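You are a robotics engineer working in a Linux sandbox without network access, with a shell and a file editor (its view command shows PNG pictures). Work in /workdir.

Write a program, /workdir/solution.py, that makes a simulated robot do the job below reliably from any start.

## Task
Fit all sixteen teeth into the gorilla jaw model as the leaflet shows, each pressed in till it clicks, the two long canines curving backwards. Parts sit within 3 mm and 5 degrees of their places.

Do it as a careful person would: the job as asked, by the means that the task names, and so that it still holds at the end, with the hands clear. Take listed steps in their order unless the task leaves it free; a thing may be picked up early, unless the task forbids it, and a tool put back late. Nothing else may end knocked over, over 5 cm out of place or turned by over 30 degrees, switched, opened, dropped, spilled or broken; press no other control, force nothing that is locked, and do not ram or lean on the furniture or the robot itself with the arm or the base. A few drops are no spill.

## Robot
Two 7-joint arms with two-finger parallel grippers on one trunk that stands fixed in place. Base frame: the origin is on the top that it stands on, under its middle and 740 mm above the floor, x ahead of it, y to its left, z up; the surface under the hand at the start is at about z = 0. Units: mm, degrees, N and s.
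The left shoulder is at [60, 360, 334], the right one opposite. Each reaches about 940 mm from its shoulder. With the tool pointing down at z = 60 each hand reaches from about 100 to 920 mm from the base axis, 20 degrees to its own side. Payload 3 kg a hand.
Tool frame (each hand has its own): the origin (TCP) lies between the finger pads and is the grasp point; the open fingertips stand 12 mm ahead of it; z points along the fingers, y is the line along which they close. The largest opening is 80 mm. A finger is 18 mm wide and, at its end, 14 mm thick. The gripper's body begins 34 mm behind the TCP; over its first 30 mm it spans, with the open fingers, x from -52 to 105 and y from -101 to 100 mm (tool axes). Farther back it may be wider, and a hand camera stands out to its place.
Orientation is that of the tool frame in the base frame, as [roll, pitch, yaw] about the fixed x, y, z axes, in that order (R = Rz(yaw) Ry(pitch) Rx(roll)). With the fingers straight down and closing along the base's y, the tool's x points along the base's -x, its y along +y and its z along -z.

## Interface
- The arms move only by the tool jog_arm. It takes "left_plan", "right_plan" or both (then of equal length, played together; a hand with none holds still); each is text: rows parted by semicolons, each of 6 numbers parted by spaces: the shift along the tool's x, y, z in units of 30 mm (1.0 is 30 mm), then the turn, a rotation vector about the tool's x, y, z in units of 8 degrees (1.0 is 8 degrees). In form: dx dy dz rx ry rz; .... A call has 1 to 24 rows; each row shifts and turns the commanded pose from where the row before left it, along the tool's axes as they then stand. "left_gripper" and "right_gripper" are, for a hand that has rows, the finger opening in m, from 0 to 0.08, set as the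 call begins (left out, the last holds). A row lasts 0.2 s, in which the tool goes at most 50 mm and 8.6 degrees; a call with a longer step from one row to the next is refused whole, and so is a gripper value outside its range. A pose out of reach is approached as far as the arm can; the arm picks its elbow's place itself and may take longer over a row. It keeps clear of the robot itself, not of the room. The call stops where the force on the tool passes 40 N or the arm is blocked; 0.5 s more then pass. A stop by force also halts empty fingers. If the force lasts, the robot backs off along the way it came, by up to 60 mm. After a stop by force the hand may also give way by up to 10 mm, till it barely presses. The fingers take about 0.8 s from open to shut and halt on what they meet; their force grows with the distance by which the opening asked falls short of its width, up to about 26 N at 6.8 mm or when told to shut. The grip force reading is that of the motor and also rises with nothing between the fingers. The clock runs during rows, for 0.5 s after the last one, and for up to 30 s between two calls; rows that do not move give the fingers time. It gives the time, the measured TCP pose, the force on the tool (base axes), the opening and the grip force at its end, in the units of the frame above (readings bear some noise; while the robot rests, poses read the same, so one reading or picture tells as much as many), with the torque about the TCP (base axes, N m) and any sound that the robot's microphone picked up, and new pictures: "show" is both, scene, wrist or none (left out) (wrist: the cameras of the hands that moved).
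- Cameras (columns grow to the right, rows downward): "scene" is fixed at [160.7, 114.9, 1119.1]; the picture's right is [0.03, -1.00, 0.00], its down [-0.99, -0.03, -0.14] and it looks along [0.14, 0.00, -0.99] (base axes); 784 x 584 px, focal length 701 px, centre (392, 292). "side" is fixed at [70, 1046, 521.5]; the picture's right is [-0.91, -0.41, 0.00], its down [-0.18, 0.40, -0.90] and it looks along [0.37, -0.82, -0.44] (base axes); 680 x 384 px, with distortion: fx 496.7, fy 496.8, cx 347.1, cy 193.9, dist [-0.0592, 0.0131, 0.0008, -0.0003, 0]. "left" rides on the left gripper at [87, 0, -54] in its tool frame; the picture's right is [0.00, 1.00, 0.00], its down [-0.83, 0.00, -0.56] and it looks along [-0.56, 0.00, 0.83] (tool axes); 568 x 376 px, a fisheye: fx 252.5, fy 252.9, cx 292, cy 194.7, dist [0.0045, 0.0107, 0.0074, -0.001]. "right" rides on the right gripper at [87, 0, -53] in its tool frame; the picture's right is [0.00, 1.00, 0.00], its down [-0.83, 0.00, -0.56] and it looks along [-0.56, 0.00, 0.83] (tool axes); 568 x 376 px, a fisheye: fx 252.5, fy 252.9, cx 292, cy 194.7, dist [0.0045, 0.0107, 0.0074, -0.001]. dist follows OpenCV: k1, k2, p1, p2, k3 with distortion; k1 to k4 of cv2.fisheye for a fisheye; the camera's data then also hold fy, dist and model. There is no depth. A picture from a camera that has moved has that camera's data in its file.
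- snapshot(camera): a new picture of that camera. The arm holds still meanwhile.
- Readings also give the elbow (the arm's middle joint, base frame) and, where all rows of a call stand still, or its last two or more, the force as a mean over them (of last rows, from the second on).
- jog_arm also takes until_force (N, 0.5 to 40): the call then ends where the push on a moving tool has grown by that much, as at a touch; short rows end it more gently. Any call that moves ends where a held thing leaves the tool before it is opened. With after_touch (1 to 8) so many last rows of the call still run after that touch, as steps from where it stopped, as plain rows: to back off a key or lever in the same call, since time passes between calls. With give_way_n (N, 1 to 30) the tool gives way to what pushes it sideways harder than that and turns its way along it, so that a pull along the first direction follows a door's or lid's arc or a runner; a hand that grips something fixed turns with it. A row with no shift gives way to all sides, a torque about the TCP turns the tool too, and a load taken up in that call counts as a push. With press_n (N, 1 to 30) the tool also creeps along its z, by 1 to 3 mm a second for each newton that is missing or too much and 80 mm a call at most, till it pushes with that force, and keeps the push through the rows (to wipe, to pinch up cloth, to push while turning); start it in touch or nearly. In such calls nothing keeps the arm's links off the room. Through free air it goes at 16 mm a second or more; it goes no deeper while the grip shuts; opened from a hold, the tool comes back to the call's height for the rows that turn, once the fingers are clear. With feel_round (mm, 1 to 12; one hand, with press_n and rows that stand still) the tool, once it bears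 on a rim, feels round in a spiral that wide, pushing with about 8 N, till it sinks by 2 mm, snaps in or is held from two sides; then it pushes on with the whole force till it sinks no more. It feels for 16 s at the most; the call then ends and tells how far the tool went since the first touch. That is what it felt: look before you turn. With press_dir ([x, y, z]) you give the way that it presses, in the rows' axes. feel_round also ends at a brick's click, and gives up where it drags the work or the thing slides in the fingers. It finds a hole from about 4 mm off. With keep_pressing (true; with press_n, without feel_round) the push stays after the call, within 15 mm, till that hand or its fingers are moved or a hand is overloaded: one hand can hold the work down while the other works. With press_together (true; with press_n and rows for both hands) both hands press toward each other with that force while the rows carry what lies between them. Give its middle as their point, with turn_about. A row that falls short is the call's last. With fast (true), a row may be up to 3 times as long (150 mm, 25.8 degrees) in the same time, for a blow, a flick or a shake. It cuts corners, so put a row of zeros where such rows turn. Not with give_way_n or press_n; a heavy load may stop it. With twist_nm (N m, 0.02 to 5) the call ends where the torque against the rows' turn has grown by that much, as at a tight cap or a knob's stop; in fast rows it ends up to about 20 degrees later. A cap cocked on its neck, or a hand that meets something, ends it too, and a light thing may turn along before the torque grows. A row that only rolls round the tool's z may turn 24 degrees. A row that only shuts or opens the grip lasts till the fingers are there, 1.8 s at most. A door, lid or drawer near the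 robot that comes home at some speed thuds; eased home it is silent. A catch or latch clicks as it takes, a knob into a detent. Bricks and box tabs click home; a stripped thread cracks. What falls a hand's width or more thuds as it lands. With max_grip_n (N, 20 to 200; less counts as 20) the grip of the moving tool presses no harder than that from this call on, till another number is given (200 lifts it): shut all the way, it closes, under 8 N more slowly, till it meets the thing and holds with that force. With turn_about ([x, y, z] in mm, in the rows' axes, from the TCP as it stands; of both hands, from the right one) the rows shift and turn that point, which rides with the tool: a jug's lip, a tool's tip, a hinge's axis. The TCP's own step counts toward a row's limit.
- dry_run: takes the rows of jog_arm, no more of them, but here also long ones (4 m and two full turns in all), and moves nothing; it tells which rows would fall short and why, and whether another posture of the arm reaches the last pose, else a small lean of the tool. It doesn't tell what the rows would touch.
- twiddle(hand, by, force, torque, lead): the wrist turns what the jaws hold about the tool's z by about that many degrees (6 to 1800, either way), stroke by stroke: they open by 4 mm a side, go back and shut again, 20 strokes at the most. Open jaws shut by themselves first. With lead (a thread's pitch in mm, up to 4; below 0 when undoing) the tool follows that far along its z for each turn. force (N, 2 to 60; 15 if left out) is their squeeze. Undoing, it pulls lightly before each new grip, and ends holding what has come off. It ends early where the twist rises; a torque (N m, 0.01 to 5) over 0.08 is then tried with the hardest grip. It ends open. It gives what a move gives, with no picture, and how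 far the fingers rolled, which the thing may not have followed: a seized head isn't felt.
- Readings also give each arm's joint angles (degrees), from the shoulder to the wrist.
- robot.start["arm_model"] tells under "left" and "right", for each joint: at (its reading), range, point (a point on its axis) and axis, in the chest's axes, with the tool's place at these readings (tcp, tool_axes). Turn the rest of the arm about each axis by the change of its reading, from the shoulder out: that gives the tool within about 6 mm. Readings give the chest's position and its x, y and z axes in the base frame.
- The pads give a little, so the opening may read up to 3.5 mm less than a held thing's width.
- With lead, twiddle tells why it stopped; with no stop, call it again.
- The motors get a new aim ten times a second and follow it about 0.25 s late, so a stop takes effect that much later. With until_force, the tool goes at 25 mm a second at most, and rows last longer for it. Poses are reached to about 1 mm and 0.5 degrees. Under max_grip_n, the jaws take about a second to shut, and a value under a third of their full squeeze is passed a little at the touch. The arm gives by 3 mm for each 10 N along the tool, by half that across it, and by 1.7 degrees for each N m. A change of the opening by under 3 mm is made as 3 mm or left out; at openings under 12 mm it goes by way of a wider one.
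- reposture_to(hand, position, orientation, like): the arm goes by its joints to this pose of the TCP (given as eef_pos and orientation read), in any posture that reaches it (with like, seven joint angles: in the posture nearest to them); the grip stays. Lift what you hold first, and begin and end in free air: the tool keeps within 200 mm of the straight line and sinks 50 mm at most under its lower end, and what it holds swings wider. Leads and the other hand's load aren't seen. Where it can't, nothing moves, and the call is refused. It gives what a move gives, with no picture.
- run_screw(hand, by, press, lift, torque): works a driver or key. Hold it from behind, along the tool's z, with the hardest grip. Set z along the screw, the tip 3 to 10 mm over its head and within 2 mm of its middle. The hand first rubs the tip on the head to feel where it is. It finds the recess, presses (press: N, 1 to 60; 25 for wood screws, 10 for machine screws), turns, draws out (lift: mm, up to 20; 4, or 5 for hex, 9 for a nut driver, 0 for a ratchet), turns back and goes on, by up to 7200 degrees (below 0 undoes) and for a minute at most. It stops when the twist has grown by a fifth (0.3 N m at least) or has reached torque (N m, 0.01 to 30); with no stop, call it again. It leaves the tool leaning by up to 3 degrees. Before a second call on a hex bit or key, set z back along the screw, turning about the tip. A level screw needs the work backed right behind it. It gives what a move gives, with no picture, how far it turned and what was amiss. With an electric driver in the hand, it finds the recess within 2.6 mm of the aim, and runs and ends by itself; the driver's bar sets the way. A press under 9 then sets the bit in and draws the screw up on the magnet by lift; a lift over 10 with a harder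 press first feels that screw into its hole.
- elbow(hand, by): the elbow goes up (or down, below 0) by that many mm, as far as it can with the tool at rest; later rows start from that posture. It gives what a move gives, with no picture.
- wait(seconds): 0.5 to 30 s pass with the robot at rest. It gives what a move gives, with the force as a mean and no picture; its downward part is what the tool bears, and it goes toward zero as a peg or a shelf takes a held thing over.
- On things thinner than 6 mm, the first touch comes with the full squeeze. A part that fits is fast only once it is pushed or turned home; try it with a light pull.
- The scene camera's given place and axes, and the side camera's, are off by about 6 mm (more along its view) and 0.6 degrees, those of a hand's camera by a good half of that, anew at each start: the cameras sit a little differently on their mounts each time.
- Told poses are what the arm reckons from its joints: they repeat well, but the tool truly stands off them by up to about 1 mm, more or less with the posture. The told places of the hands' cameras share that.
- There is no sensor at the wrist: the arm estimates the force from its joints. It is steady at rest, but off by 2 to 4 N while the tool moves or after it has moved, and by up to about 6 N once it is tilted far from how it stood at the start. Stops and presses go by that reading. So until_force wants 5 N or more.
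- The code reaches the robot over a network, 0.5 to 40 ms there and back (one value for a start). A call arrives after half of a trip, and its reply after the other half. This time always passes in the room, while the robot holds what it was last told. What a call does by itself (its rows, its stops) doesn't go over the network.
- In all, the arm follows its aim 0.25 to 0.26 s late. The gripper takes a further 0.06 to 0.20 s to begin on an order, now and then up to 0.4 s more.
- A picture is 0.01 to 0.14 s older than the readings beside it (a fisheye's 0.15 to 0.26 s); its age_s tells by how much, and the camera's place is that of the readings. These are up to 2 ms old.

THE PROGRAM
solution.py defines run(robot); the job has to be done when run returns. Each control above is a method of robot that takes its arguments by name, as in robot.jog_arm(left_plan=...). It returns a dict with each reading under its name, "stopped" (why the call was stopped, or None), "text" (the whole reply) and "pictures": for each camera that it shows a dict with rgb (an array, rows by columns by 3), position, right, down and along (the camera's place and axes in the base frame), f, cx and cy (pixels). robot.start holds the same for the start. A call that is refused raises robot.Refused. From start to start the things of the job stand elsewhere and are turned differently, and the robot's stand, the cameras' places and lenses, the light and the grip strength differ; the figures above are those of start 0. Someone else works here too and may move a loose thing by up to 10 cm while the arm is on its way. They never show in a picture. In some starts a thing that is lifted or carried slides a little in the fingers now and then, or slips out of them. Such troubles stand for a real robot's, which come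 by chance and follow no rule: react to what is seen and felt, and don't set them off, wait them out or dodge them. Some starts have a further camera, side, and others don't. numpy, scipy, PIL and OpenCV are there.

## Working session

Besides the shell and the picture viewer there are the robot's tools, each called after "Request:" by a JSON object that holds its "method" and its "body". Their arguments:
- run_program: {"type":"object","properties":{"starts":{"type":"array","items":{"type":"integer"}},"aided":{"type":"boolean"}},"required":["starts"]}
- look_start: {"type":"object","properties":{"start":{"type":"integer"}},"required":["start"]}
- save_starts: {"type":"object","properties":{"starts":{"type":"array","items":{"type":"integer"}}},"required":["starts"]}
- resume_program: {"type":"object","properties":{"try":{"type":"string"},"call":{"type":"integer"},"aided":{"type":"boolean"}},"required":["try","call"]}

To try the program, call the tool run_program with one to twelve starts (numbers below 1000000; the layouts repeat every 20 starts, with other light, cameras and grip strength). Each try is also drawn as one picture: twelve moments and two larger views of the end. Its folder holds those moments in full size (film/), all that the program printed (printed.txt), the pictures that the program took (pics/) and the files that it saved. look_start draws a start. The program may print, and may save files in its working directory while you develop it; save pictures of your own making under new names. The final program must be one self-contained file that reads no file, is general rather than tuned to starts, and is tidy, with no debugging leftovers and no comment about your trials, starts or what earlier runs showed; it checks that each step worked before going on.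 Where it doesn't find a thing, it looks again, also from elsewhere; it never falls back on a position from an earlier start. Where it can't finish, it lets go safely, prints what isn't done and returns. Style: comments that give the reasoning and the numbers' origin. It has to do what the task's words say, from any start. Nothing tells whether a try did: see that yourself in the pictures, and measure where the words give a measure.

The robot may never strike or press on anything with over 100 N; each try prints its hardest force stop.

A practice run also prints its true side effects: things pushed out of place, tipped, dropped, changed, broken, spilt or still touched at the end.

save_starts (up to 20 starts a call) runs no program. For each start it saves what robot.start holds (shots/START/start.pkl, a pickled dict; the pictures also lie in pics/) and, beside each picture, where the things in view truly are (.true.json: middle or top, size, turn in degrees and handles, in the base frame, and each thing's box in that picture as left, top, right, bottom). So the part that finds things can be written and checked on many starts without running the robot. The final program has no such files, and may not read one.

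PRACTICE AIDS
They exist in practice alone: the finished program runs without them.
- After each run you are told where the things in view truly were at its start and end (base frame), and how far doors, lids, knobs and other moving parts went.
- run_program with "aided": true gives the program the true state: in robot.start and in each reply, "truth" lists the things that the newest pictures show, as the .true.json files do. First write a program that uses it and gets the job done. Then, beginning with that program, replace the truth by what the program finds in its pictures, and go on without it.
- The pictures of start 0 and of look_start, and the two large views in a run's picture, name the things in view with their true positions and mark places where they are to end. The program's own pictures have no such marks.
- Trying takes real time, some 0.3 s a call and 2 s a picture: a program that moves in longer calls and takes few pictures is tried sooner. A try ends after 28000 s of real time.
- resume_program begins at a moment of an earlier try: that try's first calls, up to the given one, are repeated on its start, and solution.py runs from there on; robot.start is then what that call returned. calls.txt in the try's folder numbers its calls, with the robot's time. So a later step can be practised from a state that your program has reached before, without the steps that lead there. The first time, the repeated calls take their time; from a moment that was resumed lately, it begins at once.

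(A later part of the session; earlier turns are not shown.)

```bash
cd /workdir && cat src/a_base.py src/b_models.py src/e_arm.py
```

```text
"""Fit the sixteen teeth into the gorilla jaw model.

The teeth lie on their sides and have to go in root down, between neighbours
that leave room for the fingers only across the row. So each one is moved twice:

1. A leaning hand takes it by the crown, leans the other way and stands it in a
   hole of one of the two blue racks.
2. An upright hand takes it from there, carries it to its socket and presses
   till it clicks.

A tooth that a leaning hand can't get at is first laid on a free spot. Every
grip and every insertion is aimed from a fresh picture and checked afterwards;
a tooth that is lost on the way is looked for and begun anew.

Units are mm, degrees and N. A pose is a rotation matrix R and a position p.
"""
import itertools
from contextlib import suppress
from copy import copy
from dataclasses import dataclass, replace
from functools import partial

import cv2
import numpy as np
from scipy import ndimage
from scipy.spatial import cKDTree
from scipy.spatial.transform import Rotation

# ---------------------------------------------------------------- geometry

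UP = np.array([0., 0., 1.])
DOWN = np.diag([-1., 1., -1.])  # fingers down, hand camera on the robot's side


def turn(vector):
    return cv2.Rodrigues(np.radians(np.asarray(vector, float)))[0]


def turn_of(R):
    return Rotation.from_matrix(R).as_rotvec(degrees=True)


def rx(angle):
    return turn([angle, 0, 0])


def ry(angle):
    return turn([0, angle, 0])


def rz(angle):
    return turn([0, 0, angle])


def length(vector):
    return np.linalg.norm(vector, axis=-1)


def unit(vector):
    return vector / length(vector)[..., None]


def bearing(vector):
    return np.degrees(np.arctan2(vector[1], vector[0]))


def angle_between(a, b):
    return np.degrees(np.arccos(np.clip(a @ b, -1, 1)))


def grid(*axes):
    return np.stack(np.meshgrid(*axes, indexing="ij"), -1).reshape(-1, len(axes)).astype(float)


def box_skin(low, high, step):
    """Points on the top and the four sides of a box."""
    points = grid(*[np.linspace(a, b, int(np.ceil((b - a) / step)) + 1) for a, b in zip(low, high)])
    return points[(points == high).any(1) | (points[:, :2] == low[:2]).any(1)]


class Setback(Exception):
    """A step didn't work out; the tooth in question is looked for and begun anew."""


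# ---------------------------------------------------------------- the parts

# All sizes in this section are the parts' own, measured with the hand cameras.

ORDER = ("molar", "premolar", "incisor", "canine")  # the leaflet's steps 2 to 5


def ring(z, half_x, half_y, y=0., x=0., power=2., count=24):
    """A level cross-section; a higher power makes it more square."""
    angle = np.arange(count) * 2 * np.pi / count
    c, s = np.cos(angle), np.sin(angle)
    radius = (abs(c) ** power + abs(s) ** power) ** (-1 / power)
    return np.c_[x + half_x * radius * c, y + half_y * radius * s, np.full(count, z)]


class Shape:
    """A kind of tooth as convex pieces; origin at the neck, z up the crown.

    root, crown and cusp are rows of z, half x, half y and offset y, x. The root's
    last span has the kind's colour. rests are the (tilt, roll) in which it comes
    to lie, socket the half size of its socket, waist the z where the crown is
    widest and so where the pads belong.
    """

    def __init__(self, tip, root, crown, power, rests, socket, waist, cusp=(), bent=False):
        self.tip, self.rests, self.socket, self.waist = tip, rests, np.array(socket), waist
        self.half = np.max([row[1:3] for row in crown], 0)
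        self.depth = -root[-1][0]
        root = [ring(*row, power=5.2) for row in root]
        crown = [ring(*row, power=power) for row in crown]
        pieces = [(tip, root[2:]), ("root", root[:3]), ("under", crown[:1])]
        if bent:
            pieces += [("ivory", crown[:4])] + [("ivory", crown[i:i + 2]) for i in range(3, len(crown) - 1)]
        else:
            pieces.append(("ivory", crown))
        if cusp:
            one = np.vstack([ring(*row, count=12) for row in cusp])
            pieces += [("ivory", [one * (sx, sy, 1)]) for sx in (-1, 1) for sy in ((-1, 1) if cusp[0][3] else (1,))]
        self.colours = [colour for colour, _ in pieces]
        self.vertices = np.vstack([np.vstack(rings) for _, rings in pieces])
        self.starts = np.cumsum([0] + [len(np.vstack(rings)) for _, rings in pieces])
        # Half a turn about z changes nothing, save on the bent canine.
        self.flips = (0,) if bent else (0, 180)
        # The skin at about 3 mm, for keeping clear of it.
        rings = np.array(root[::-1] + crown)
        skin = np.vstack([self.vertices, ((rings[1:] + rings[:-1]) / 2).reshape(-1, 3)])
        self.skin = skin[np.unique(np.round(skin / 3), axis=0, return_index=True)[1]]


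SHAPES = {
    "molar": Shape(
        "yellow", [(0, 8, 10.5), (-6.9, 8, 10.5), (-12, 6.4, 8.2), (-16.5, 4.4, 5.5)],
        [(0, 11.8, 13.1), (3, 13, 14.4), (9, 13, 14.5), (13, 12.3, 13.5)], 3.4,
        [(69.5, 0), (65.5, 90), (73, 45), (73, 135), (180, 0)], (8.3, 10.8), 6.5,
        cusp=[(10, 6.1, 6.7, 6.9, 6.4), (14, 5.4, 6.1, 6.9, 6.4), (16.4, 3, 2.7, 6.9, 6.4), (17.2, .6, .6, 6.9, 6.4)]),
    "premolar": Shape(
        "green", [(0, 7.5, 5.4), (-7, 7.5, 5.4), (-12, 5.8, 4.3), (-16.8, 3.8, 2.9)],
        [(0, 10.3, 9.5), (3, 11.4, 10.1), (9, 11.5, 10.3), (13.5, 11, 8.9)], 3.7,
        [(78, 0), (80, 90), (142, 0)], (7.8, 5.8), 6.5,
        cusp=[(11, 5.7, 9.8, 0, 5.9), (16, 4, 5.8, 0, 5.9), (18.5, 1.8, 2.3, 0, 5.9), (19.5, .4, .4, 0, 5.9)]),
    "incisor": Shape(
        "blue", [(0, 4.5, 5.4), (-6.8, 4.5, 5.4), (-12, 3.5, 4.2), (-16.9, 2.4, 2.8)],
        [(0, 7.2, 7.9), (3, 7.5, 8.5), (8.9, 7.9, 8.4), (11, 8, 7.4), (19, 8.1, 3.3), (22.4, 7.7, 1.2)], 3.3,
        [(94, 0), (86, 90), (116, 0)], (4.8, 5.8), 6),
    "canine": Shape(
        "red", [(0, 7.2, 8.9), (-7, 7.2, 8.9), (-16, 5.8, 6.9), (-20.8, 3.6, 4.7)],
        [(0, 11.4, 12.3), (4, 12, 13), (10.8, 11.7, 12.8, .1), (15, 10.8, 11.8, .5), (22, 8.9, 9.9, 1.8),
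         (29, 6.9, 7.7, 4), (36, 4.5, 5, 7.1), (41, 1.9, 2.4, 9.8), (42.9, .7, .5, 10.7)], 3.0,
        [(96, 90), (96, 270), (105, 0), (91, 180)], (7.8, 9.3), 6.5, bent=True),
}


@dataclass(eq=False)
class Tooth:
    kind: str
    R: np.ndarray
    p: np.ndarray
    floor: float = 0.   # height of what it lies on
    trust: float = 0.   # how good the picture was that gave this pose; about 1 from 25 cm
    failures: int = 0

    @property
    def shape(self):
        return SHAPES[self.kind]

    @property
    def middle(self):
        return self.p + self.shape.waist * self.R[:, 2]

    @property
    def tilt(self):
        return angle_between(self.R[:, 2], UP)

    def skin(self):
        return self.shape.skin @ self.R.T + self.p

    def solid(self, margin):
        """A pose and, in its frame, a box round the crown and one round the root."""
        vertices = self.shape.vertices
        parts = vertices[vertices[:, 2] >= 0], vertices[vertices[:, 2] < 0]
        boxes = np.array([[part.min(0) - margin, part.max(0) + margin] for part in parts])
        boxes[1, 1, 2] = 0
        return self.R, self.p, boxes

    def moved(self, R, p):
        return replace(self, R=R @ self.R, p=R @ self.p + p)

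    def turned(self, R, about):
        return self.moved(R, about - R @ about)


@dataclass(eq=False)
class Hole:
    """A socket or a rack hole: its place on the top, and the turn of a tooth in it."""
    kind: str
    x: float
    y: float
    yaw: float = 0.


@dataclass(eq=False)
class Fixture:
    """The jaw or a rack: something with holes that stands flat on the table."""
    yaw: float
    p: np.ndarray
    holes: list

    def place(self, points):
        return np.asarray(points, float) @ rz(self.yaw).T + self.p

    def local(self, points):
        return (points - self.p) @ rz(self.yaw)

    def covers(self, point, margin=0.):
        return (abs(self.local(point)[..., :2]) < self.HALF + margin).all(-1)

    def seated(self, hole, flip=0):
        """The tooth as it stands when it is all the way in."""
        return Tooth(hole.kind, rz(self.yaw + hole.yaw + flip), self.place([hole.x, hole.y, self.SEAT]))


class Rack(Fixture):
    HALF, TOP, SEAT = np.array([99, 51]), 27.7, 28.
    PLAY = .65  # its holes are this much wider than the sockets, each side
    PLACES = grid([-75, -25, 25, 75], [-26, 26])
    BLOCKS = np.array([[[-99, -51, 0], [99, 51, TOP]]])


class Jaw(Fixture):
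    """Origin under the middle of the black plate, y towards the rami (backwards)."""
    HALF, PLATE, TOP, SEAT = np.array([95, 130]), 10., 49.5, 51.6
    PLAY = 0.
    BLOCKS = np.array([[[-95, -130, 0], [95, 130, PLATE]],
                       [[-66, -101, 22], [-34, 76, TOP]], [[34, -101, 22], [66, 76, TOP]],  # gums
                       [[-42, -113, 22], [42, -84, TOP]],
                       [[-65, 72, PLATE], [-46, 127, 94]], [[46, 72, PLATE], [65, 127, 94]]])  # rami
    # Back to front, and the incisors from one end: then one side of each socket is still free.
    SOCKETS = ([Hole("molar", x, y) for y in (52, 21.5, -9.1) for x in (-50, 50)]
               + [Hole("premolar", x, y) for y in (-35.6, -58.1) for x in (-50, 50)]
               + [Hole("incisor", x, y) for x, y in ((-27, -97.2), (-9, -99.2), (9, -99.2), (27, -97.2))]
               + [Hole("canine", x, -84.1) for x in (-50, 50)])


# ---------------------------------------------------------------- arms

# The hand as boxes in the tool frame, mirrored in y: x from, x to, y from, y to,
# z from, z to, and the berth that each keeps. The sizes are the robot's stated
# ones, with the outline that its cameras show of it. The fingers' y is counted
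# from the pad's face.
FINGERS = np.array([[-9, 9, 0, 14.5, -8, 12.5, 1],
                    [-10, 10, 0, 21, -16, -8, 2],
                    [-11, 11, 0, 27, -34, -16, 2]], float)
HAND = np.array([[-20, 20, -102, 102, -110, -34, 3],     # body
                 [-52, -20, -17, 17, -80, -43, 3],       # block opposite the camera
                 [77, 98, -13, 13, -82, -47, 4],         # camera, in two steps
                 [98, 111, -13, 13, -82, -60, 4],
                 [20, 91, -13, 13, -100, -65, 4],        # its stalk
                 [-22, 22, -97, 97, -152, -110, 8],      # button pad and cable
                 [-46, 46, -46, 46, -290, -110, 10]], float)  # last link
CORNERS = np.array(list(itertools.product((0, 1), (2, 3), (4, 5))))
# Balls round the wrist, the forearm and the elbow: how far from the wrist to the elbow, how far
# to the inner side, where the forearm bends round the wrist's motor, and the radius with its berth.
LINK_SHARES = np.array([0, 0, .2, .25, .5, .75, 1])[:, None]
LINK_ASIDES = np.array([0, 88, 68, 0, 0, 0, 0])[:, None]
LINK_RADII = np.array([80, 65, 60, 85, 100, 90, 105])
WRIST = 210.   # from the TCP back to the wrist's middle
TRAVEL = 145.  # TCP height for going about: a held root then clears the rami (94) and the canines


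def hand_boxes(shut, gap):
    """The hand's boxes while the fingers move between two openings."""
    return np.vstack([FINGERS + np.array([0, 0, shut, gap, 0, 0, 0]) / 2, HAND])


def underside(boxes, R):
    """How far the hand, berths included, reaches below its TCP."""
    corners = boxes[:, CORNERS]
    heights = corners[..., 0] * R[2, 0] - abs(corners[..., 1] * R[2, 1]) + corners[..., 2] * R[2, 2]
    return (boxes[:, 6] - heights.min(1)).max()


def hand_room(obstacles, boxes, R, p):
    """Least room, beyond its berths, between the hand and obstacles (rows of x, y, z, radius).

    Nothing here overhangs, so where the hand has room it can also come straight down.
    """
    if underside(boxes, R) > p[2]:
        return -99.
    local = (obstacles[:, :3] - p) @ R
    near = (abs(local - (30, 0, -140)) - obstacles[:, 3:] < (110, 130, 180)).all(1)
    x, y, z = local[near].T[..., None]
    out = np.array([np.maximum(boxes[:, i] - v, v - boxes[:, i + 1]) for i, v in ((0, x), (2, abs(y)), (4, z))])
    apart = np.sqrt(np.square(np.maximum(out, 0)).sum(0)) + np.minimum(out.max(0), 0)  # below 0 inside a box
    return (apart - boxes[:, 6] - obstacles[near, 3:]).min(initial=20.)


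def link_room(obstacles, balls):
    """The same for the wrist, the forearm and the elbow."""
    low = (balls[..., 2] - LINK_RADII).min()
    near = obstacles[obstacles[:, 2] + obstacles[:, 3] > low - 30]
    return (length(balls[..., None, :] - near[:, :3]) - LINK_RADII[:, None] - near[:, 3]).min(initial=low)


class Arm:
    """One arm: its kinematics, from the model that the robot gives, and its moves."""

    def __init__(self, robot, name, readings):
        self.robot, self.name, self.readings = robot, name, readings
        self.side = 1 if name == "left" else -1
        model = robot.start["arm_model"][name]
        chest_R, chest_p = np.array(readings["chest axes"]).T, np.array(readings["chest position"])
        self.zero = np.array(model["at"])
        self.low, self.high = np.array(model["range"]).T
        self.low[5] = -10  # folded further back, the hand comes near its own forearm
        self.points = np.array(model["point"]) @ chest_R.T + chest_p
        self.axes = unit(np.array(model["axis"]) @ chest_R.T)
        self.cross = np.array([np.cross(np.eye(3), axis) for axis in self.axes])
        self.tcp = chest_R @ model["tcp"] + chest_p
        self.tool = Rotation.from_matrix(chest_R @ np.array(model["tool_axes"]).T).as_matrix()
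        self.shoulder = self.points[0]
        self.aim = R, p = self.pose()
        self.eye = (robot.start["pictures"][name]["position"] - p) @ R  # its camera's told place, in the tool frame
        self.mount = np.zeros(6)  # how the camera truly sits, see View
        self.mat = None           # the mat's colour in the camera's first picture; later ones may not show it
        self.load = None          # the stop at which it shut on a tooth, till it opens again
        self.clicks = 0           # how many the microphone has picked up during this arm's moves
        self.balked = []          # places of the wrist to which the robot wouldn't go
        self.balks = 0            # how many of the last moves in a row were such

    def read(self, name):
        return np.array(self.readings[f"{self.name}_{name}"], float)

    def pose(self):
        return Rotation.from_euler("xyz", self.read("orientation"), degrees=True).as_matrix(), self.read("eef_pos")

    def chain(self, q):
        """Tool poses, joint points and joint axes for many rows of joint angles."""
        angle = np.radians(q - self.zero)[..., None, None]
        steps = np.eye(3) + np.sin(angle) * self.cross + (1 - np.cos(angle)) * (self.cross @ self.cross)
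        R, shift = np.tile(np.eye(3), (len(q), 1, 1)), np.zeros((len(q), 3))
        points, axes = np.empty((2, len(q), 7, 3))
        for i in range(7):
            points[:, i], axes[:, i] = R @ self.points[i] + shift, R @ self.axes[i]
            R = R @ steps[:, i]
            shift = points[:, i] - R @ self.points[i]
        return R @ self.tool, R @ self.tcp + shift, points, axes

    def balls(self, q):
        points, axes = self.chain(np.atleast_2d(q))[2:]
        return points[:, 4:5] + LINK_SHARES * (points[:, 3:4] - points[:, 4:5]) - self.side * LINK_ASIDES * axes[:, 5:6]

    def strain(self, q):
        """A posture's cost and its slope: joints near their ends, or the elbow swung aside."""
        below, above = np.exp((self.low - q) / 10), np.exp((q - self.high) / 10)
        swing = np.array([0, 0, 1, 0, .3, 0, 0]) / 70 ** 2
        return (4 * (below + above) + swing * q * q).sum(-1), .4 * (above - below) + 2 * swing * q

    def postures(self, R, p):
        """Three first guesses for each tool pose: elbow up, and swung to either side."""
        q = np.repeat([[0., 0, 0, 130, 0, 50, 0], [-45, 25, 45, 130, -30, 40, 0],
                       [45, 25, -45, 130, 30, 40, 0]], len(p), 0)
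        R, p = np.tile(R, (3, 1, 1)), np.tile(p, (3, 1))
        q[:, 0] -= self.side * bearing((p - WRIST * R[:, :, 2] - self.shoulder).T)  # the arms mirror each other
        rest = self.chain(q)[0].transpose(0, 2, 1) @ R
        roll = -self.side * np.degrees(np.arctan2(rest[:, 1, 0] - rest[:, 0, 1], rest[:, 0, 0] + rest[:, 1, 1]))
        middle = (self.low[6] + self.high[6]) / 2
        q[:, 6] = (roll - middle + 180) % 360 - 180 + middle
        return q

    def solve(self, R, p, near=None):
        """Joint angles and their strain (inf: out of reach) for many tool poses."""
        count = len(p)
        q = self.postures(R, p) if near is None else near
        R, p = np.tile(R, (len(q) // count, 1, 1)), np.tile(p, (len(q) // count, 1))
        for step in range(30):
            q = np.clip(q, self.low, self.high)
            now_R, now_p, points, axes = self.chain(q)
            error = np.hstack([(p - now_p) / 300, np.cross(now_R, R, axis=1).sum(2) / 2])
            J = np.concatenate([np.cross(axes, now_p[:, None] - points) / 300, axes], 2)
            # The spare joint is spent on easing the strain, save in the last steps.
            ease = np.clip(-12 * self.strain(q)[1], -.15, .15) * (step < 26)
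            need = error - (ease[:, None] @ J)[:, 0]
            weights = np.linalg.solve(J.transpose(0, 2, 1) @ J + 1e-3 * np.eye(6), need[..., None])
            change = np.degrees((J @ weights)[..., 0] + ease)
            q = q + change / np.maximum(1, abs(change).max(1, keepdims=True) / 20)
        # The robot's own moves want a few degrees to spare in each joint.
        good = (abs(error).max(1) < 2e-3) & (np.minimum(q - self.low, self.high - q).min(1) > 4)
        good &= (now_R * R).sum((1, 2)) > 2
        strain = np.where(good, self.strain(q)[0], np.inf).reshape(-1, count)
        best = strain.argmin(0)
        return q.reshape(-1, count, 7)[best, np.arange(count)], strain.min(0)

    def above(self, R, p):
        """The TCP's place at the height of travel, where the wrist is level with the shoulders.

        The arm can't fold it nearer its own than 345 mm; wrist and hand keep clear of the other.
        """
        other = self.shoulder * (1, -1, 1)
        for shoulder, back, least in ((self.shoulder, WRIST, 345), (other, WRIST, 285), (other, 50, 250)):
            out = (p - back * R[..., 2] - shoulder) * (1, 1, 0)
            p = p + (np.maximum(least - length(out), 0) * (p[..., 2] < TRAVEL - 1))[..., None] * unit(out)
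        return np.maximum(p, (-np.inf, -np.inf, TRAVEL))

    def note(self, reply, R, p):
        """Keep the readings and the commanded pose, from which the next rows start."""
        self.readings.update(reply)
        self.clicks += "snap" in str(reply.get("heard"))
        self.aim = self.pose() if reply["stopped"] else (R, p)
        return reply

    def confirm(self, reply):
        """A move through free air has to end where it was meant to."""
        (R, p), (aim_R, aim_p) = self.pose(), self.aim
        if reply["stopped"] or length(p - aim_p) > 4 or length(turn_of(R.T @ aim_R)) > 3:
            if not reply["stopped"]:
                self.balked.append(aim_p - WRIST * aim_R[:, 2])
                self.balks += 1
            self.aim = R, p
            raise Setback("the tooth slipped out" if self.load and not self.holding()
                          else f"the {self.name} arm didn't get to its aim")
        self.balks = 0

    def move(self, R, p, step=30., gap=None, rest=0, **options):
        """Go straight to a pose, by step mm a row; gap sets the fingers as the move begins."""
        from_R, from_p = self.aim
        spin = turn_of(from_R.T @ R)
        count = int(max(length(p - from_p) / step, length(spin) / 6)) + 1
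        rows = [np.r_[(from_R @ turn(spin * i / count)).T @ (p - from_p) / 30, spin / 8] / count
                for i in range(count)] + [np.zeros(6)] * rest
        if gap is not None:
            options[f"{self.name}_gripper"] = float(np.clip(gap, 0, 80)) / 1000
        for first in range(0, len(rows), 24):
            plan = ";".join(" ".join(f"{v:.5f}" for v in row) for row in rows[first:first + 24])
            reply = self.note(self.robot.jog_arm(**{f"{self.name}_plan": plan}, **options), R, p)
            if reply["stopped"]:
                break
        return reply

    def reach(self, R, p, **options):
        self.confirm(self.move(R, p, **options))

    def shift(self, by, **options):
        return self.move(self.aim[0], self.aim[1] + by, **options)

    def grip(self, gap):
        self.shift(np.zeros(3), gap=gap, rest=4)  # a second of still rows, for the fingers
        return float(self.read("finger_gap"))

    def release(self, gap):
        self.grip(gap)
        self.load = None

    def holding(self):
        return self.load is not None and self.read("finger_gap") > 8  # an incisor, the thinnest, reads 14

    def look(self):
        self.readings.update(self.robot.snapshot(camera=self.name))
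        (R, p), gap = self.pose(), float(self.read("finger_gap"))
        # The camera is fast to the tool, whereas its told place strays from the tool's with the posture.
        view = View(dict(self.readings["pictures"][self.name], position=p + R @ self.eye), self.mount, self.mat)
        self.mat = view.mat
        finger = hand_boxes(gap, gap)[:len(FINGERS), :6].reshape(-1, 3, 2).transpose(0, 2, 1) + [[-2, 0, -2], [2, 3, 2]]
        view.hand = [(R, p, np.vstack([finger, np.sort(finger * (1, -1, 1), 1)]))]
        if self.holding():
            view.hand.append(self.load.hold.tooth(self.load.tooth.kind, R, p).solid(1))
        return view

    def swing(self, q, pose=None):
        """Go to joint angles, in pieces so short that the robot's own way is the straight one."""
        start = self.read("joint angles")
        count = 4 * (int((abs(q - start) / [50, 50, 60, 50, 90, 60, 170]).max()) + 1)
        way = start + np.linspace(0, 1, count + 1)[1:, None] * (q - start)
        poses = list(zip(*self.chain(way)[:2]))
        poses[-1] = pose or poses[-1]
        for last in range(3, count, 4):
            R, p = poses[last]
            angles = Rotation.from_matrix(R).as_euler("xyz", degrees=True)
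            try:
                self.confirm(self.note(self.robot.reposture_to(
                    hand=self.name, position=p.tolist(), orientation=angles.tolist(), like=way[last].tolist()), R, p))
            except self.robot.Refused:  # too near the robot itself; led by rows, the arm swings its elbow aside
                for R, p in poses[last - 3:last + 1]:
                    self.reach(R, p)
```

```bash
cd /workdir && cat src/c_view.py src/d_fix.py | cut -c1-200 | head -330
```

```text
# ---------------------------------------------------------------- pictures

# Colours as log(R/G), log(B/G) and log brightness, each less the mat's own: that
# takes out the light and the camera's cast. Mean and spread of each material.
PALETTE = [
    ("mat", (0, 0, -.1), (.03, .035, .3)),
    ("rack", (-.13, .33, -.25), (.07, .06, .3)),
    ("gum", (.65, .14, 0), (.15, .07, .3)),
    ("dark", (.12, .15, -1.1), (.15, .15, .35)),
    ("grey", (.16, .15, .1), (.03, .025, .35)),
    ("ivory", (.18, .07, .25), (.035, .04, .3)),
    ("ivory", (.14, -.04, -.4), (.04, .04, .35)),  # in shade, lit by the mat
    ("root", (.28, -.16, .05), (.05, .08, .3)),
    ("root", (.23, -.22, -.35), (.05, .06, .3)),
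    ("yellow", (.33, -.55, -.1), (.06, .2, .3)),
    ("green", (-.22, -.2, -.4), (.12, .08, .3)),
    ("blue", (-.3, .5, -.5), (.1, .1, .3)),
    ("red", (.8, -.02, -.4), (.2, .08, .3)),
]
TIPS = ("yellow", "green", "blue", "red")
LABELS = ("none", "under", "ivory", "root") + TIPS


def colours(rgb):
    logs = np.log(cv2.GaussianBlur(rgb, (0, 0), .6) + 8)  # the 8 quiets the grain of dark pixels
    return np.dstack([logs[..., 0] - logs[..., 1], logs[..., 2] - logs[..., 1], logs.mean(-1)])


def mat_colour(rgb):
    """The commonest greenish colour in a picture that looks down on the table."""
    pixels = colours(rgb)[::4, ::4].reshape(-1, 3)
    pixels = pixels[(pixels[:, 0] < -.02) & (pixels[:, 1] < -.02) & (pixels[:, 2] > 3.7)]  # greenish and lit
    if len(pixels) < 100:
        raise Setback("the picture shows next to nothing of the mat")
    mat = np.median(pixels, 0)
    for _ in range(3):
        mat = np.median(pixels[np.argsort(length(pixels[:, :2] - mat[:2]))[:len(pixels) // 2]], 0)
    return mat


def classify(rgb, mat):
    """For each material, how likely each pixel is to show it."""
    pixels, odds = colours(rgb), {}
    for name, mean, spread in PALETTE:
        off = (pixels - np.float32(mat + mean)) / np.float32(spread)
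        density = (1 + np.einsum("ijk,ijk->ij", off, off) / 5) ** -4 / np.float32(np.prod(spread))  # long-tailed
        odds[name] = odds.get(name, 0) + density
    total = sum(odds.values())
    return {name: value / total for name, value in odds.items()}


def sample(image, uv):
    uv = uv.astype(np.float32)
    return cv2.remap(image, uv[..., 0], uv[..., 1], cv2.INTER_LINEAR)


def blocked(eye, points, solids):
    """Which points lie behind or inside the solids, each a pose and boxes in its frame."""
    hit = np.zeros(len(points), bool)
    for R, p, boxes in solids:
        start = (eye - p) @ R
        shares = (boxes[:, :, None] - start) / ((points - eye) @ R + 1e-9)
        enter, leave = shares.min(1).max(-1), shares.max(1).min(-1)
        hit |= ((enter < leave) & (enter < .99) & (leave > 0)).any(0)
    return hit


class View:
    """A picture with its camera. mount is the camera's shift and turn from its told place."""

    def __init__(self, picture, mount=np.zeros(6), mat=None):
        self.rgb = picture["rgb"].astype(np.float32)
        self.told_p = np.array(picture["position"], float)
        self.told_R = Rotation.from_matrix(np.c_[picture["right"], picture["down"], picture["along"]]).as_matrix()
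        self.focal = np.array([picture["f"], picture.get("fy", picture["f"])])
        self.centre = np.array([picture["cx"], picture["cy"]])
        self.fisheye = np.r_[picture["dist"][::-1], 1] if picture.get("model") == "fisheye" else None
        self.remount(mount)
        self.mat = mat_colour(self.rgb) if mat is None else mat
        self.shows = shows = classify(self.rgb, self.mat)
        self.hand = []  # the hand's own solids, where it is in the picture
        # What a pixel says for (above 0) or against each label of a drawn tooth. Another tooth
        # colour counts little against it, for blur mixes them, and so does a rack, which may hide it.
        tips = sum(shows[name] for name in TIPS)
        base = .7 * (shows["ivory"] + shows["root"] + shows["rack"] + shows["grey"]) - 1
        self.evidence = np.dstack([0 * base, 0 * base] + [base + .7 * tips + 1.3 * shows[n] for n in LABELS[2:4]]
                                  + [base - 2 * tips + 6 * shows[n] for n in TIPS])

    def remount(self, mount):
        self.R, self.p = self.told_R @ turn(mount[3:]), self.told_p + self.told_R @ mount[:3]

    def project(self, points):
        local = (points - self.p) @ self.R
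        if self.fisheye is None:
            return local[..., :2] / local[..., 2:] * self.focal + self.centre
        radius = length(local[..., :2]) + 1e-9
        angle = np.arctan2(radius, local[..., 2])
        scale = angle * np.polyval(self.fisheye, angle * angle) / radius
        return local[..., :2] * scale[..., None] * self.focal + self.centre

    def ray(self, uv):
        flat = (uv - self.centre) / self.focal
        radius = length(flat)[..., None] + 1e-9
        angle = np.arctan(radius) if self.fisheye is None else radius
        for _ in range(0 if self.fisheye is None else 6):
            angle = radius / np.polyval(self.fisheye, angle * angle)
        return np.concatenate([flat / radius * np.sin(angle), np.cos(angle)], -1) @ self.R.T

    def on_level(self, uv, z):
        ray = self.ray(uv)
        return self.p + ray * (z - self.p[2]) / np.minimum(ray[..., 2:], -1e-3)

    def sight(self, points):
        """Pixels per mm."""
        return self.focal[0] / length(points - self.p)

    def frames(self, points, margin=6):
        uv, (height, width) = self.project(points), self.rgb.shape[:2]
        inside = ((uv > margin) & (uv < np.array([width, height]) - margin)).all(-1)
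        if self.fisheye is not None:  # the image circle's rim, and the hand's body, which curves up in the corners
            body = .9 * height - ((uv[..., 0] - self.centre[0]) / 110) ** 4
            inside &= (length(uv - self.centre) < 275 - margin) & (uv[..., 1] < body - margin)
        return inside

    def plain(self, tooth, solids):
        """The share of a tooth's crown that is in plain view."""
        points = tooth.skin()[tooth.shape.skin[:, 2] > 2][::4]
        return (self.frames(points) & ~blocked(self.p, points, solids + self.hand)).mean()

    def slopes(self, points, normals):
        """How far each point's pixel goes along its normal for a step along x, y and z."""
        return ((self.project(points[:, None] + .01 * np.eye(3)) - self.project(points)[:, None])
                * normals[:, None]).sum(-1) / .01

    def scan(self, image, uv, normals, reach):
        """The image along short lines across an edge, in quarter pixels, with 3 px extra each end."""
        return sample(image, uv[:, None] + np.arange(-4 * reach - 12, 4 * reach + 13)[:, None] / 4 * normals[:, None])


def peaks(strength, gate):
    """On each scan line, the offset (px) and strength of the best step that the gate lets pass."""
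    rows, middle = np.arange(len(strength)), strength.shape[1] // 2
    best = (strength * gate)[:, 12:-12].argmax(1) + 12
    for _ in range(4):  # the gate only picks the step; its place is the strength's own peak
        best = best + np.sign(strength[rows, best + 1] - strength[rows, best - 1]).astype(int) * (
            np.maximum(strength[rows, best + 1], strength[rows, best - 1]) > strength[rows, best])
    before, top, after = (strength[rows, best + i] for i in (-1, 0, 1))
    fine = np.clip((before - after) / np.minimum(2 * (before - 2 * top + after), -1e-6), -1, 1)
    return (best - middle + fine) / 4, np.where(top >= np.maximum(before, after), top * gate[rows, best], 0)


def steps_in(profile):
    """Change per pixel along scan lines."""
    return 4 * ndimage.gaussian_filter1d(profile, 2.5, axis=1, order=1)


def edge_weight(off, reach):
    """Edges are good to about half a pixel; those far off are likely something else's."""
    return 4 / (1 + (off / (.25 * reach)) ** 2)


# ---------------------------------------------------------------- finding teeth

def draw(shape, uv, eye_z, size):
    """Labels of a tooth whose vertices fall on uv, far pieces first, and each piece's outline."""
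    if eye_z > 0:
        order = shape.tip, "root", "ivory"
    elif eye_z > shape.vertices[0, 2]:
        order = shape.tip, "ivory", "under", "root"
    else:
        order = "ivory", "under", "root", shape.tip
    image, hulls = np.zeros(size[::-1], np.uint8), []
    for depth, name in enumerate(order):
        for colour, first, last in zip(shape.colours, shape.starts, shape.starts[1:]):
            if colour == name:
                hull = cv2.convexHull(uv[first:last].astype(np.float32), returnPoints=False)[:, 0] + first
                cv2.fillConvexPoly(image, np.round(uv[hull] * 16).astype(np.int32), LABELS.index(name), shift=4)
                hulls.append((hull, LABELS.index(name), [0] + [LABELS.index(n) for n in order[:depth]]))
    return image, hulls


class Sketch:
    """A tooth as a view would show it, drawn three times as fine as the picture."""

    def __init__(self, view, tooth):
        self.view, self.tooth = view, tooth
        self.points = tooth.shape.vertices @ tooth.R.T + tooth.p
        self.uv = view.project(self.points)
        self.corner = np.floor(self.uv.min(0)) - 4
        size = (3 * (self.uv.max(0) - self.corner + 4)).astype(int)
        eye_z = (view.p - tooth.p) @ tooth.R[:, 2]
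        self.image, self.hulls = draw(tooth.shape, 3 * (self.uv - self.corner), eye_z, size)

    def pixels(self):
        """Rows, columns and labels of the picture's pixels that it covers."""
        rows, columns = np.nonzero(self.image[::3, ::3])
        labels = self.image[3 * rows, 3 * columns]
        rows, columns = rows + int(self.corner[1]), columns + int(self.corner[0])
        keep = (rows >= 0) & (rows < self.view.rgb.shape[0]) & (columns >= 0) & (columns < self.view.rgb.shape[1])
        return rows[keep], columns[keep], labels[keep]

    def support(self, evidence):
        """The evidence for it, summed (in square mm) and as a mean."""
        values = evidence[self.pixels()]
        return values.sum() / self.view.sight(self.tooth.p) ** 2, values.sum() / max(len(values), 1)

    def edges(self, reach, solids):
        """Points on its visible borders, their normals, the way to the picture's edge, and if there is one."""
        def label_at(uv):
            return self.image[tuple(np.round(3 * (uv - self.corner)).astype(int).T[::-1])]

        found = []
        for hull, label, behind in self.hulls:
            sides = self.uv[np.roll(hull, -1)] - self.uv[hull]
            run = np.cumsum(length(sides))
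            marks = np.arange(1, run[-1], 2.5)
            i = np.searchsorted(run, marks)
            share = 1 - (run[i] - marks)[:, None] / length(sides[i])[:, None]
            uv, normals = self.uv[hull[i]] + share * sides[i], unit(sides[i])[:, ::-1] * (1, -1)
            seen = ((label_at(uv - .8 * normals) == label) & np.isin(label_at(uv + .5 * normals), behind)
                    & (label_at(uv + 2 * normals) != label) & (label > 1))
            points = self.points[hull[i]] * (1 - share) + self.points[np.roll(hull, -1)[i]] * share
            found.append((points[seen], normals[seen], np.full(seen.sum(), label)))
        points, normals, labels = map(np.concatenate, zip(*found))
        view = self.view
        seen = view.frames(points, 3) & ~blocked(view.p, points, solids)
        points, normals, labels = points[seen], normals[seen], labels[seen]
        if not len(points):
            return points, normals, np.zeros(0), np.zeros(0, bool)
        uv = view.project(points)
        colour = view.scan(view.rgb, uv, normals, reach)
        grey = colour.mean(-1, keepdims=True)  # hue counts more: shadows change only the grey
        strength = length(steps_in(np.concatenate([grey, 2.5 * (colour - grey)], -1)))
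        own = np.zeros_like(strength)
        for label in set(labels):
            these = labels == label
            own[these] = view.scan(view.shows[LABELS[label]], uv[these], normals[these], reach)
        # A true border has the piece's colour 2 px inside and something else 2 px outside.
        off, strength = peaks(strength, (.3 + np.roll(own, 8, 1)) * (1.3 - np.roll(own, -8, 1)) / 1.69)
        return points, normals, off, strength > 1.5


def fit_tooth(view, guess, spread, solids=(), axes=np.eye(3), reaches=(5, 4, 3, 2, 2)):
    """Move a tooth till its outline lies on the picture's edges.

    spread tells how far it may be from the guess, along and about the axes.
    Returns the tooth and the share of its outline that has an edge within a pixel or 0.6 mm.
    """
    tooth, frame = guess, np.kron(np.eye(2), axes)
    prior = frame @ np.diag(1 / np.square(spread)) @ frame.T
    for reach in reaches:
        points, normals, off, found = Sketch(view, tooth).edges(reach, [*solids, *view.hand])
        slopes = view.slopes(points, normals)
        J = np.hstack([slopes, np.radians(np.cross(points - tooth.middle, slopes))])
        weight = found * edge_weight(off, reach) / 4  # neighbouring points err alike: four count as one
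        back = np.r_[guess.middle - tooth.middle, turn_of(guess.R @ tooth.R.T)]
        change = np.linalg.solve(prior + J.T @ (J * weight[:, None]), prior @ back + J.T @ (weight * off))
        met = (found & (abs(off) < max(1, .6 * view.sight(tooth.p)))).sum() / max(len(off), 15)
        tooth = tooth.turned(turn(change[3:]), tooth.middle).moved(np.eye(3), change[:3])
    return tooth, met


LYING = (8, 8, .8, 5, 5, 20)      # only its place on the floor and its heading are open
STANDING = (1, 1, .4, 3, 3, 3)    # the play of a tooth in its hole
JAMMED = (2, 2, 2, 8, 8, 15)      # with only its root's tip in it
PROPPED = (8, 8, 3, 15, 15, 20)   # with one end on something else
FAINT = .65                       # pixels per mm under which the kinds can't be told apart


class Finder:
    """Finds lying teeth by comparing the picture with drawings of every way that they can lie."""
    CELL, SIDE, SHIFT = 2., 41, 6  # drawings of 41 cells of 2 mm hold a canine; they slide 6 cells each way

    def __init__(self):
        self.poses, self.banks = [], {}
        for kind, shape in SHAPES.items():
            for (tilt, roll), heading in itertools.product(shape.rests, range(0, 360, 15)):
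                R = rz(heading) @ rx(tilt) @ rz(roll)
                p = -shape.waist * R[:, 2] * (1, 1, 0) - (shape.vertices @ R[2]).min() * UP
                self.poses.append(Tooth(kind, R, p))

    def bank(self, slope):
        """The drawings as seen along +y, looking down by slope."""
        if slope not in self.banks:
            axes, images = rx(-90 - slope), []
            for tooth in self.poses:
                uv = (tooth.shape.vertices @ tooth.R.T + tooth.p - tooth.middle) @ axes[:, :2] / self.CELL
                images.append(draw(tooth.shape, uv + self.SIDE // 2, -axes[:, 2] @ tooth.R[:, 2], (self.SIDE,) * 2)[0])
            self.banks[slope] = np.array(images)[:, None] == np.arange(2, len(LABELS))[:, None, None]
        return np.float32(self.banks[slope].reshape(len(self.poses), -1))

    def guesses(self, view, evidence, pixel, floor):
        """The drawings that best explain the picture round a pixel, as teeth on that floor."""
        ray = view.ray(pixel)
        facing, slope = rz(bearing(ray) - 90), np.degrees(np.arcsin(-ray[2]))
        axes = (facing @ rx(-90 - slope))[:, :2]
        cells = np.arange(-(self.SIDE // 2) - self.SHIFT, self.SIDE // 2 + self.SHIFT + 1) * self.CELL
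        plane = view.on_level(pixel, floor + 12) + np.dstack(np.meshgrid(cells, cells)) @ axes.T
        uv = view.project(plane)
        patch = np.array([sample(np.ascontiguousarray(evidence[..., i]), uv) for i in range(2, len(LABELS))])
        windows = np.lib.stride_tricks.sliding_window_view(patch, (self.SIDE, self.SIDE), (1, 2))
        count = 2 * self.SHIFT + 1
        scores = windows.transpose(1, 2, 0, 3, 4).reshape(count * count, -1) @ self.bank(15 * round(slope / 15)).T
        picked = []
        for i in np.argsort(-scores.max(0)):
            tooth = self.poses[i]
            if len(picked) == 5 or scores[:, i].max() < .6 * scores.max():
                break
            # A few unlike ones: no more than three of a kind, and none that only differs by a step in heading.
            alike = [t for t in picked if t.kind == tooth.kind]
            if len(alike) < 3 and all(length(turn_of(facing @ tooth.R @ t.R.T)) > 32 for t in alike):
                row, column = np.array(divmod(scores[:, i].argmax(), count)) + self.SIDE // 2
                middle = view.on_level(uv[row, column], floor + tooth.middle[2])
                picked.append(replace(tooth.moved(facing, middle - tooth.middle), floor=floor))
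        return picked

    def find(self, view, world, known):
        """The loose teeth in a view, save the known ones, and balls for what looks like tooth but fits none."""
        evidence, teeth, strays = view.evidence.copy(), [], []
        left = cv2.morphologyEx(np.uint8(view.shows["ivory"] > .5), cv2.MORPH_OPEN, np.ones((3, 3))) > 0
        points = view.on_level(np.argwhere(left)[:, ::-1], 0)
        pale = world.pale_solids()
        before = [tooth.solid(2) for tooth in world.teeth if view.plain(tooth, pale) > .5]  # ivory on ivory
        left[left] = (world.on_table(points) & (view.sight(points) > FAINT) & view.frames(points)
                      & ~blocked(view.p, points, view.hand)
                      & (~blocked(view.p, points, pale) | blocked(view.p, points, before)))

        def explain(tooth):
            rows, columns, _ = Sketch(view, tooth).pixels()
            evidence[rows, columns] = np.minimum(evidence[rows, columns], -.2)
```

```bash
cd /workdir && cat src/c_view.py src/d_fix.py | cut -c1-200 | tail -n +331
```

```text
            covered = np.zeros(left.shape, np.uint8)
            covered[rows, columns] = 1
            left[cv2.dilate(covered, np.ones((5, 5))) > 0] = False

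        for tooth in known:
            explain(tooth)
        for _ in range(40):
            untried = np.uint8(left)
            for stray in strays:
                radius = int(stray[3] * view.sight(stray[:3]))
                cv2.circle(untried, np.int32(view.project(stray[:3])).tolist(), radius, 0, -1)
            # Begin at the thickest patch of ivory; even an incisor on its side is 10 mm wide.
            depth = cv2.distanceTransform(untried, cv2.DIST_L2, 3)
            if depth.max() < 2.5:
                break
            pixel = np.array(np.unravel_index(depth.argmax(), depth.shape)[::-1])
            floors = world.floors(view, pixel)
            spot = view.on_level(pixel, max(floors) + 12)
            if depth.max() > 3 * view.sight(spot):
                behind = view.on_level(pixel[None], 0)
                lying = [t for t in world.teeth if t.tilt >= 30 and blocked(view.p, behind, [t.solid(2)])]
                lying += [guess for floor in floors for guess in self.guesses(view, evidence, pixel, floor)]
                tooth = self.best_fit(view, evidence, world.standing(view, pixel), lying, world)
                if tooth is None:
                    strays.append(np.r_[spot, depth.max() / view.sight(spot) + 4])
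                    continue
                teeth.append(tooth)
                explain(tooth)
                strays = [stray for stray in strays if length(stray[:3] - spot) > 45]  # these may make sense now
            left &= cv2.circle(np.zeros(left.shape, np.uint8), pixel.tolist(), int(depth.max()) + 2, 1, -1) == 0
        return teeth, strays

    @staticmethod
    def best_fit(view, evidence, standing, lying, world):
        """The guess that fits best, if any does. A rare way to stand or lie must fit much better than the usual."""
        jammed = [t.turned(rz(yaw), t.p).moved(np.eye(3), 3 * UP) for t in standing for yaw in (-40, 0, 40, 90)]
        propped = [t.turned(turn(by * unit(np.cross(UP, t.R[:, 2]) + 1e-9)), t.middle).moved(np.eye(3), 3 * UP)
                   for t in lying for by in (-50, -25, 25, 50)]
        best, best_score, best_met, solids = None, 0, 0, world.solids()
        for guesses, spread, odds, least in ((standing, STANDING, 1, .5), (lying, LYING, 1, .5),
                                             (jammed, JAMMED, .7, .5), (propped, PROPPED, .7, .8)):
            for guess in guesses if guesses is not propped or best_met < least else ():
                tooth, met = fit_tooth(view, guess, spread, solids, reaches=(4, 3, 2, 2))
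                (total, mean), seen = Sketch(view, tooth).support(evidence), view.plain(tooth, solids) ** 2
                if mean > .3 * seen and met > least and odds * total * met > best_score and world.has_room(tooth):
                    best, best_score, best_met = tooth, odds * total * met, met
                    tooth.trust = float(view.sight(tooth.p) * met ** 2 * seen)
        return best
# ---------------------------------------------------------------- finding the jaw, the racks and the leaflet

class Leaflet(Fixture):
    """An A3 board on a stand. Origin in the middle of its foot; it leans back along x by 30 degrees or more."""
    HALF, DEPTH = np.array([0, 215]), 215.
    SKIN = np.vstack([grid(np.linspace(0, 300, 31), np.linspace(-215, 215, 44)) @ [[.5, 0, .866], [0, 1, 0]],
                      [(x, y, z) for x, y, z in grid(np.arange(20, DEPTH, 15), [-215, 215], np.arange(0, 260, 15))
                       if z < 1.73 * x]])


def inside(xy, low, high, margin=0):
    return ((xy > np.array(low)[:2] - margin) & (xy < np.array(high)[:2] + margin)).all(-1)


def stencils(sort):
    """What to expect from above: rows of height, materials, and weights for points round the origin."""
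    def solid(blocks, rim):
        return lambda xy: (2 * np.any([inside(xy, *b) for b in blocks], 0)
                           - 1. * np.any([inside(xy, *b, rim) for b in blocks], 0))

    def apart(xy, places):
        return abs(xy[..., None, :] - places).max(-1).min(-1)

    if sort is Rack:
        top = solid(Rack.BLOCKS, 15)
        return [(Rack.TOP, ["rack"], lambda xy: top(xy) - 4 * (apart(xy, Rack.PLACES) < 6))]
    if sort is Jaw:
        gums, plate = solid(Jaw.BLOCKS[1:4], 12), solid(Jaw.BLOCKS[:1], 15)
        sockets = np.array([(hole.x, hole.y) for hole in Jaw.SOCKETS])
        return [(Jaw.TOP, ["gum", "ivory"], lambda xy: gums(xy) * (apart(xy, sockets) > 10)),
                (Jaw.PLATE, ["dark"], lambda xy: .5 * plate(xy) * ~inside(xy, (-70, -115), (70, 130)))]
    return [(0, ["grey", "ivory", "dark", "root", "gum"],
             lambda xy: 2 * inside(xy, (0, -212), (80, 212)) - 1. * inside(xy, (-40, -260), (80, 260)))]


def search(view, sort, centre, reach, yaws, cell):
    """Slide a fixture's stencils over the picture: the yaw and the place that match best."""
    size = int((length(sort.HALF) + (60 if sort is Leaflet else 15)) / cell)
    near = np.dstack(np.meshgrid(*[np.arange(-size, size + 1) * cell] * 2))
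    far = np.dstack(np.meshgrid(*[np.arange(-size - int(r / cell), size + int(r / cell) + 1) * cell + c
                                  for r, c in zip(reach, centre)]))
    layers = []
    for height, names, weights in stencils(sort):
        points = np.dstack([far, np.full(far.shape[:2], height)])
        shown = sample(sum(view.shows[name] for name in names), view.project(points))
        layers.append((np.float32((2 * shown - 1) * view.frames(points)), np.float32(weights(near))))
    best = (-np.inf,)
    for yaw in yaws:
        spin = cv2.getRotationMatrix2D((size, size), -float(yaw), 1)
        score = sum(cv2.matchTemplate(image, cv2.warpAffine(stencil, spin, stencil.shape), cv2.TM_CCORR)
                    for image, stencil in layers)
        row, column = np.unravel_index(score.argmax(), score.shape)
        best = max(best, (score.max(), yaw, *far[row + size, column + size]))
    return best[1], np.array([best[2], best[3], 0])


def border(x, y, half, z, count, share):
    """Points on the straight middles of a rectangle's sides, and their outward normals."""
    normals = np.repeat([[1., 0, 0], [-1, 0, 0], [0, 1, 0], [0, -1, 0]], count, 0)
    along = np.tile(np.linspace(-share, share, count), 4)[:, None] * abs(normals[:, [1, 0, 2]])
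    return (normals + along) * np.r_[half, 0] + (x, y, z), normals


def hole_border(fixture, hole):
    half = SHAPES[hole.kind].socket + fixture.PLAY
    return border(hole.x, hole.y, half[::-1] if hole.yaw else half, fixture.TOP, 3, .5)


def scan_border(view, fixture, points, normals, mix, reach, solids, far_only=False):
    """The visible ones of these border points, their normals in the picture, and the steps across them.

    mix is the blend of red, green and blue that rises outwards there.
    """
    placed, outward = fixture.place(points), normals @ rz(fixture.yaw).T
    uv = view.project(placed)
    across = unit(view.project(placed + .1 * np.cross(UP, outward)) - uv)[:, ::-1] * (1, -1)
    scale = ((view.project(placed + .1 * outward) - uv) * across).sum(1) / .1
    seen = view.frames(placed) & (abs(scale) > .6) & ~blocked(view.p, placed + UP, solids + view.hand)
    if far_only:  # a near edge borders on its own side wall and hardly shows
        seen &= ((view.p - placed) * outward).sum(1) < 0
    across = (across * np.sign(scale)[:, None])[seen]
    if not seen.any():
        return points[seen], across, np.zeros((0, 8 * reach + 25))
    return points[seen], across, steps_in(view.scan(view.rgb, uv[seen], across, reach) @ np.float32(mix))


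def fixture_edges(view, fixture, holes, reach, solids):
    """Points on a fixture's rims, their normals, the way to the picture's edge, and if there is one."""
    rack = isinstance(fixture, Rack)
    found = [scan_border(view, fixture, *border(0, 0, fixture.HALF - .3, fixture.BLOCKS[0, 1, 2], 14, .9),
                         (.5, .5, -1) if rack else (0, 1, 0), reach, solids, far_only=True)]
    if holes:
        rims = map(np.vstack, zip(*[hole_border(fixture, hole) for hole in holes]))
        found.append(scan_border(view, fixture, *rims, (0, .5, .5) if rack else (1, 0, 0), reach, solids))
    points, normals, strength = map(np.concatenate, zip(*found))
    off, strength = peaks(strength, np.ones_like(strength))
    return fixture.place(points), normals, off, strength > 3


def read_holes(view, rack):
    """Each hole of a rack is made for one kind of tooth, lengthwise or across: tell them by their size."""
    holes, radii = [], np.arange(2, 16, .25)
    starts, outward = border(0, 0, np.zeros(2), Rack.TOP, 1, 0)
    lines = starts[:, None, None] + outward[:, None, None] * radii[:, None] + np.cross(outward, UP)[
        :, None, None] * np.array([-2, 0, 2])[:, None, None]
    for x, y in Rack.PLACES:
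        points = rack.place(lines + (x, y, 0)).reshape(12, -1, 3)
        uv = view.project(points)
        if (not view.frames(points).all() or blocked(view.p, points[:, -1], view.hand).any()
                or sample(view.shows["ivory"], uv).mean() > .1):
            continue  # out of the picture, or a tooth stands in it
        rise = steps_in(sample(view.rgb[..., 2], uv).reshape(4, 3, -1).mean(1))
        half = radii[rise.argmax(1)].reshape(2, 2).mean(1) - Rack.PLAY + .5  # the lit rim makes them look smaller
        holes.append(min((Hole(kind, x, y, yaw) for kind in ORDER for yaw in (0, 90)),
                         key=lambda hole: length(SHAPES[hole.kind].socket - (half[::-1] if hole.yaw else half))))
    return holes


def adjust(views, fixtures, solids, mount=None, loose=20., reaches=(6, 4, 3, 2, 2)):
    """Move fixtures till their rims lie on the pictures' edges; given a mount, refine that too.

    fixtures pairs each with its empty holes; loose is how far they may be off. Returns
    the mount and, for each fixture, how many rim points were looked at and how many met.
    """
    first = np.array([[*f.p, f.yaw] for f, _ in fixtures]).ravel()
    count, calibrate = len(first), mount is not None
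    # Unknowns: x, y, z and yaw of each fixture, the mount, and for each view the arm's
    # error of about half a mm. The mount's spread is the stated one; a fixture's height is
    # known, but the arm's idea of it is not.
    spread = np.r_[np.tile([loose, loose, .3 if calibrate else .7, loose / 3], len(fixtures)),
                   np.array([4, 4, 4, .5, .5, .5]) if calibrate else np.full(6, 1e-3),
                   np.tile([.5, .5, .5, .06, .06, .06] if calibrate else np.full(6, 1e-3), len(views))]
    state = np.zeros(len(spread))
    state[2:count:4] = first[2::4]
    state[count:count + 6] = mount if calibrate else 0
    for reach in reaches:
        H, g, met = np.diag(spread ** -2.), -state / spread ** 2, np.zeros((len(fixtures), 2))
        for (j, view), (i, (fixture, holes)) in itertools.product(enumerate(views), enumerate(fixtures)):
            own = slice(count + 6 * j + 6, count + 6 * j + 12)
            if calibrate:
                view.remount(state[count:count + 6] + state[own])
            points, normals, off, found = fixture_edges(view, fixture, holes, reach, solids())
            slopes, J = view.slopes(points, normals), np.zeros((len(points), len(state)))
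            J[:, 4 * i:4 * i + 4] = np.c_[slopes, np.radians(np.cross(points - fixture.p, slopes)[:, 2])]
            J[:, count:count + 6] = J[:, own] = -np.c_[slopes @ view.R,
                                                       np.radians(np.cross(points - view.p, slopes)) @ view.R]
            weight = found * edge_weight(off, reach) / 3  # the three points of a side err alike
            H += J.T @ (J * weight[:, None])
            g += J.T @ (weight * off)
            met[i] += len(off), (found & (abs(off) < 1)).sum()
        change = np.linalg.solve(H, g)
        state += change
        for (fixture, _), step in zip(fixtures, change[:count].reshape(-1, 4)):
            fixture.p, fixture.yaw = fixture.p + step[:3], fixture.yaw + step[3]
    return state[count:count + 6], met
```

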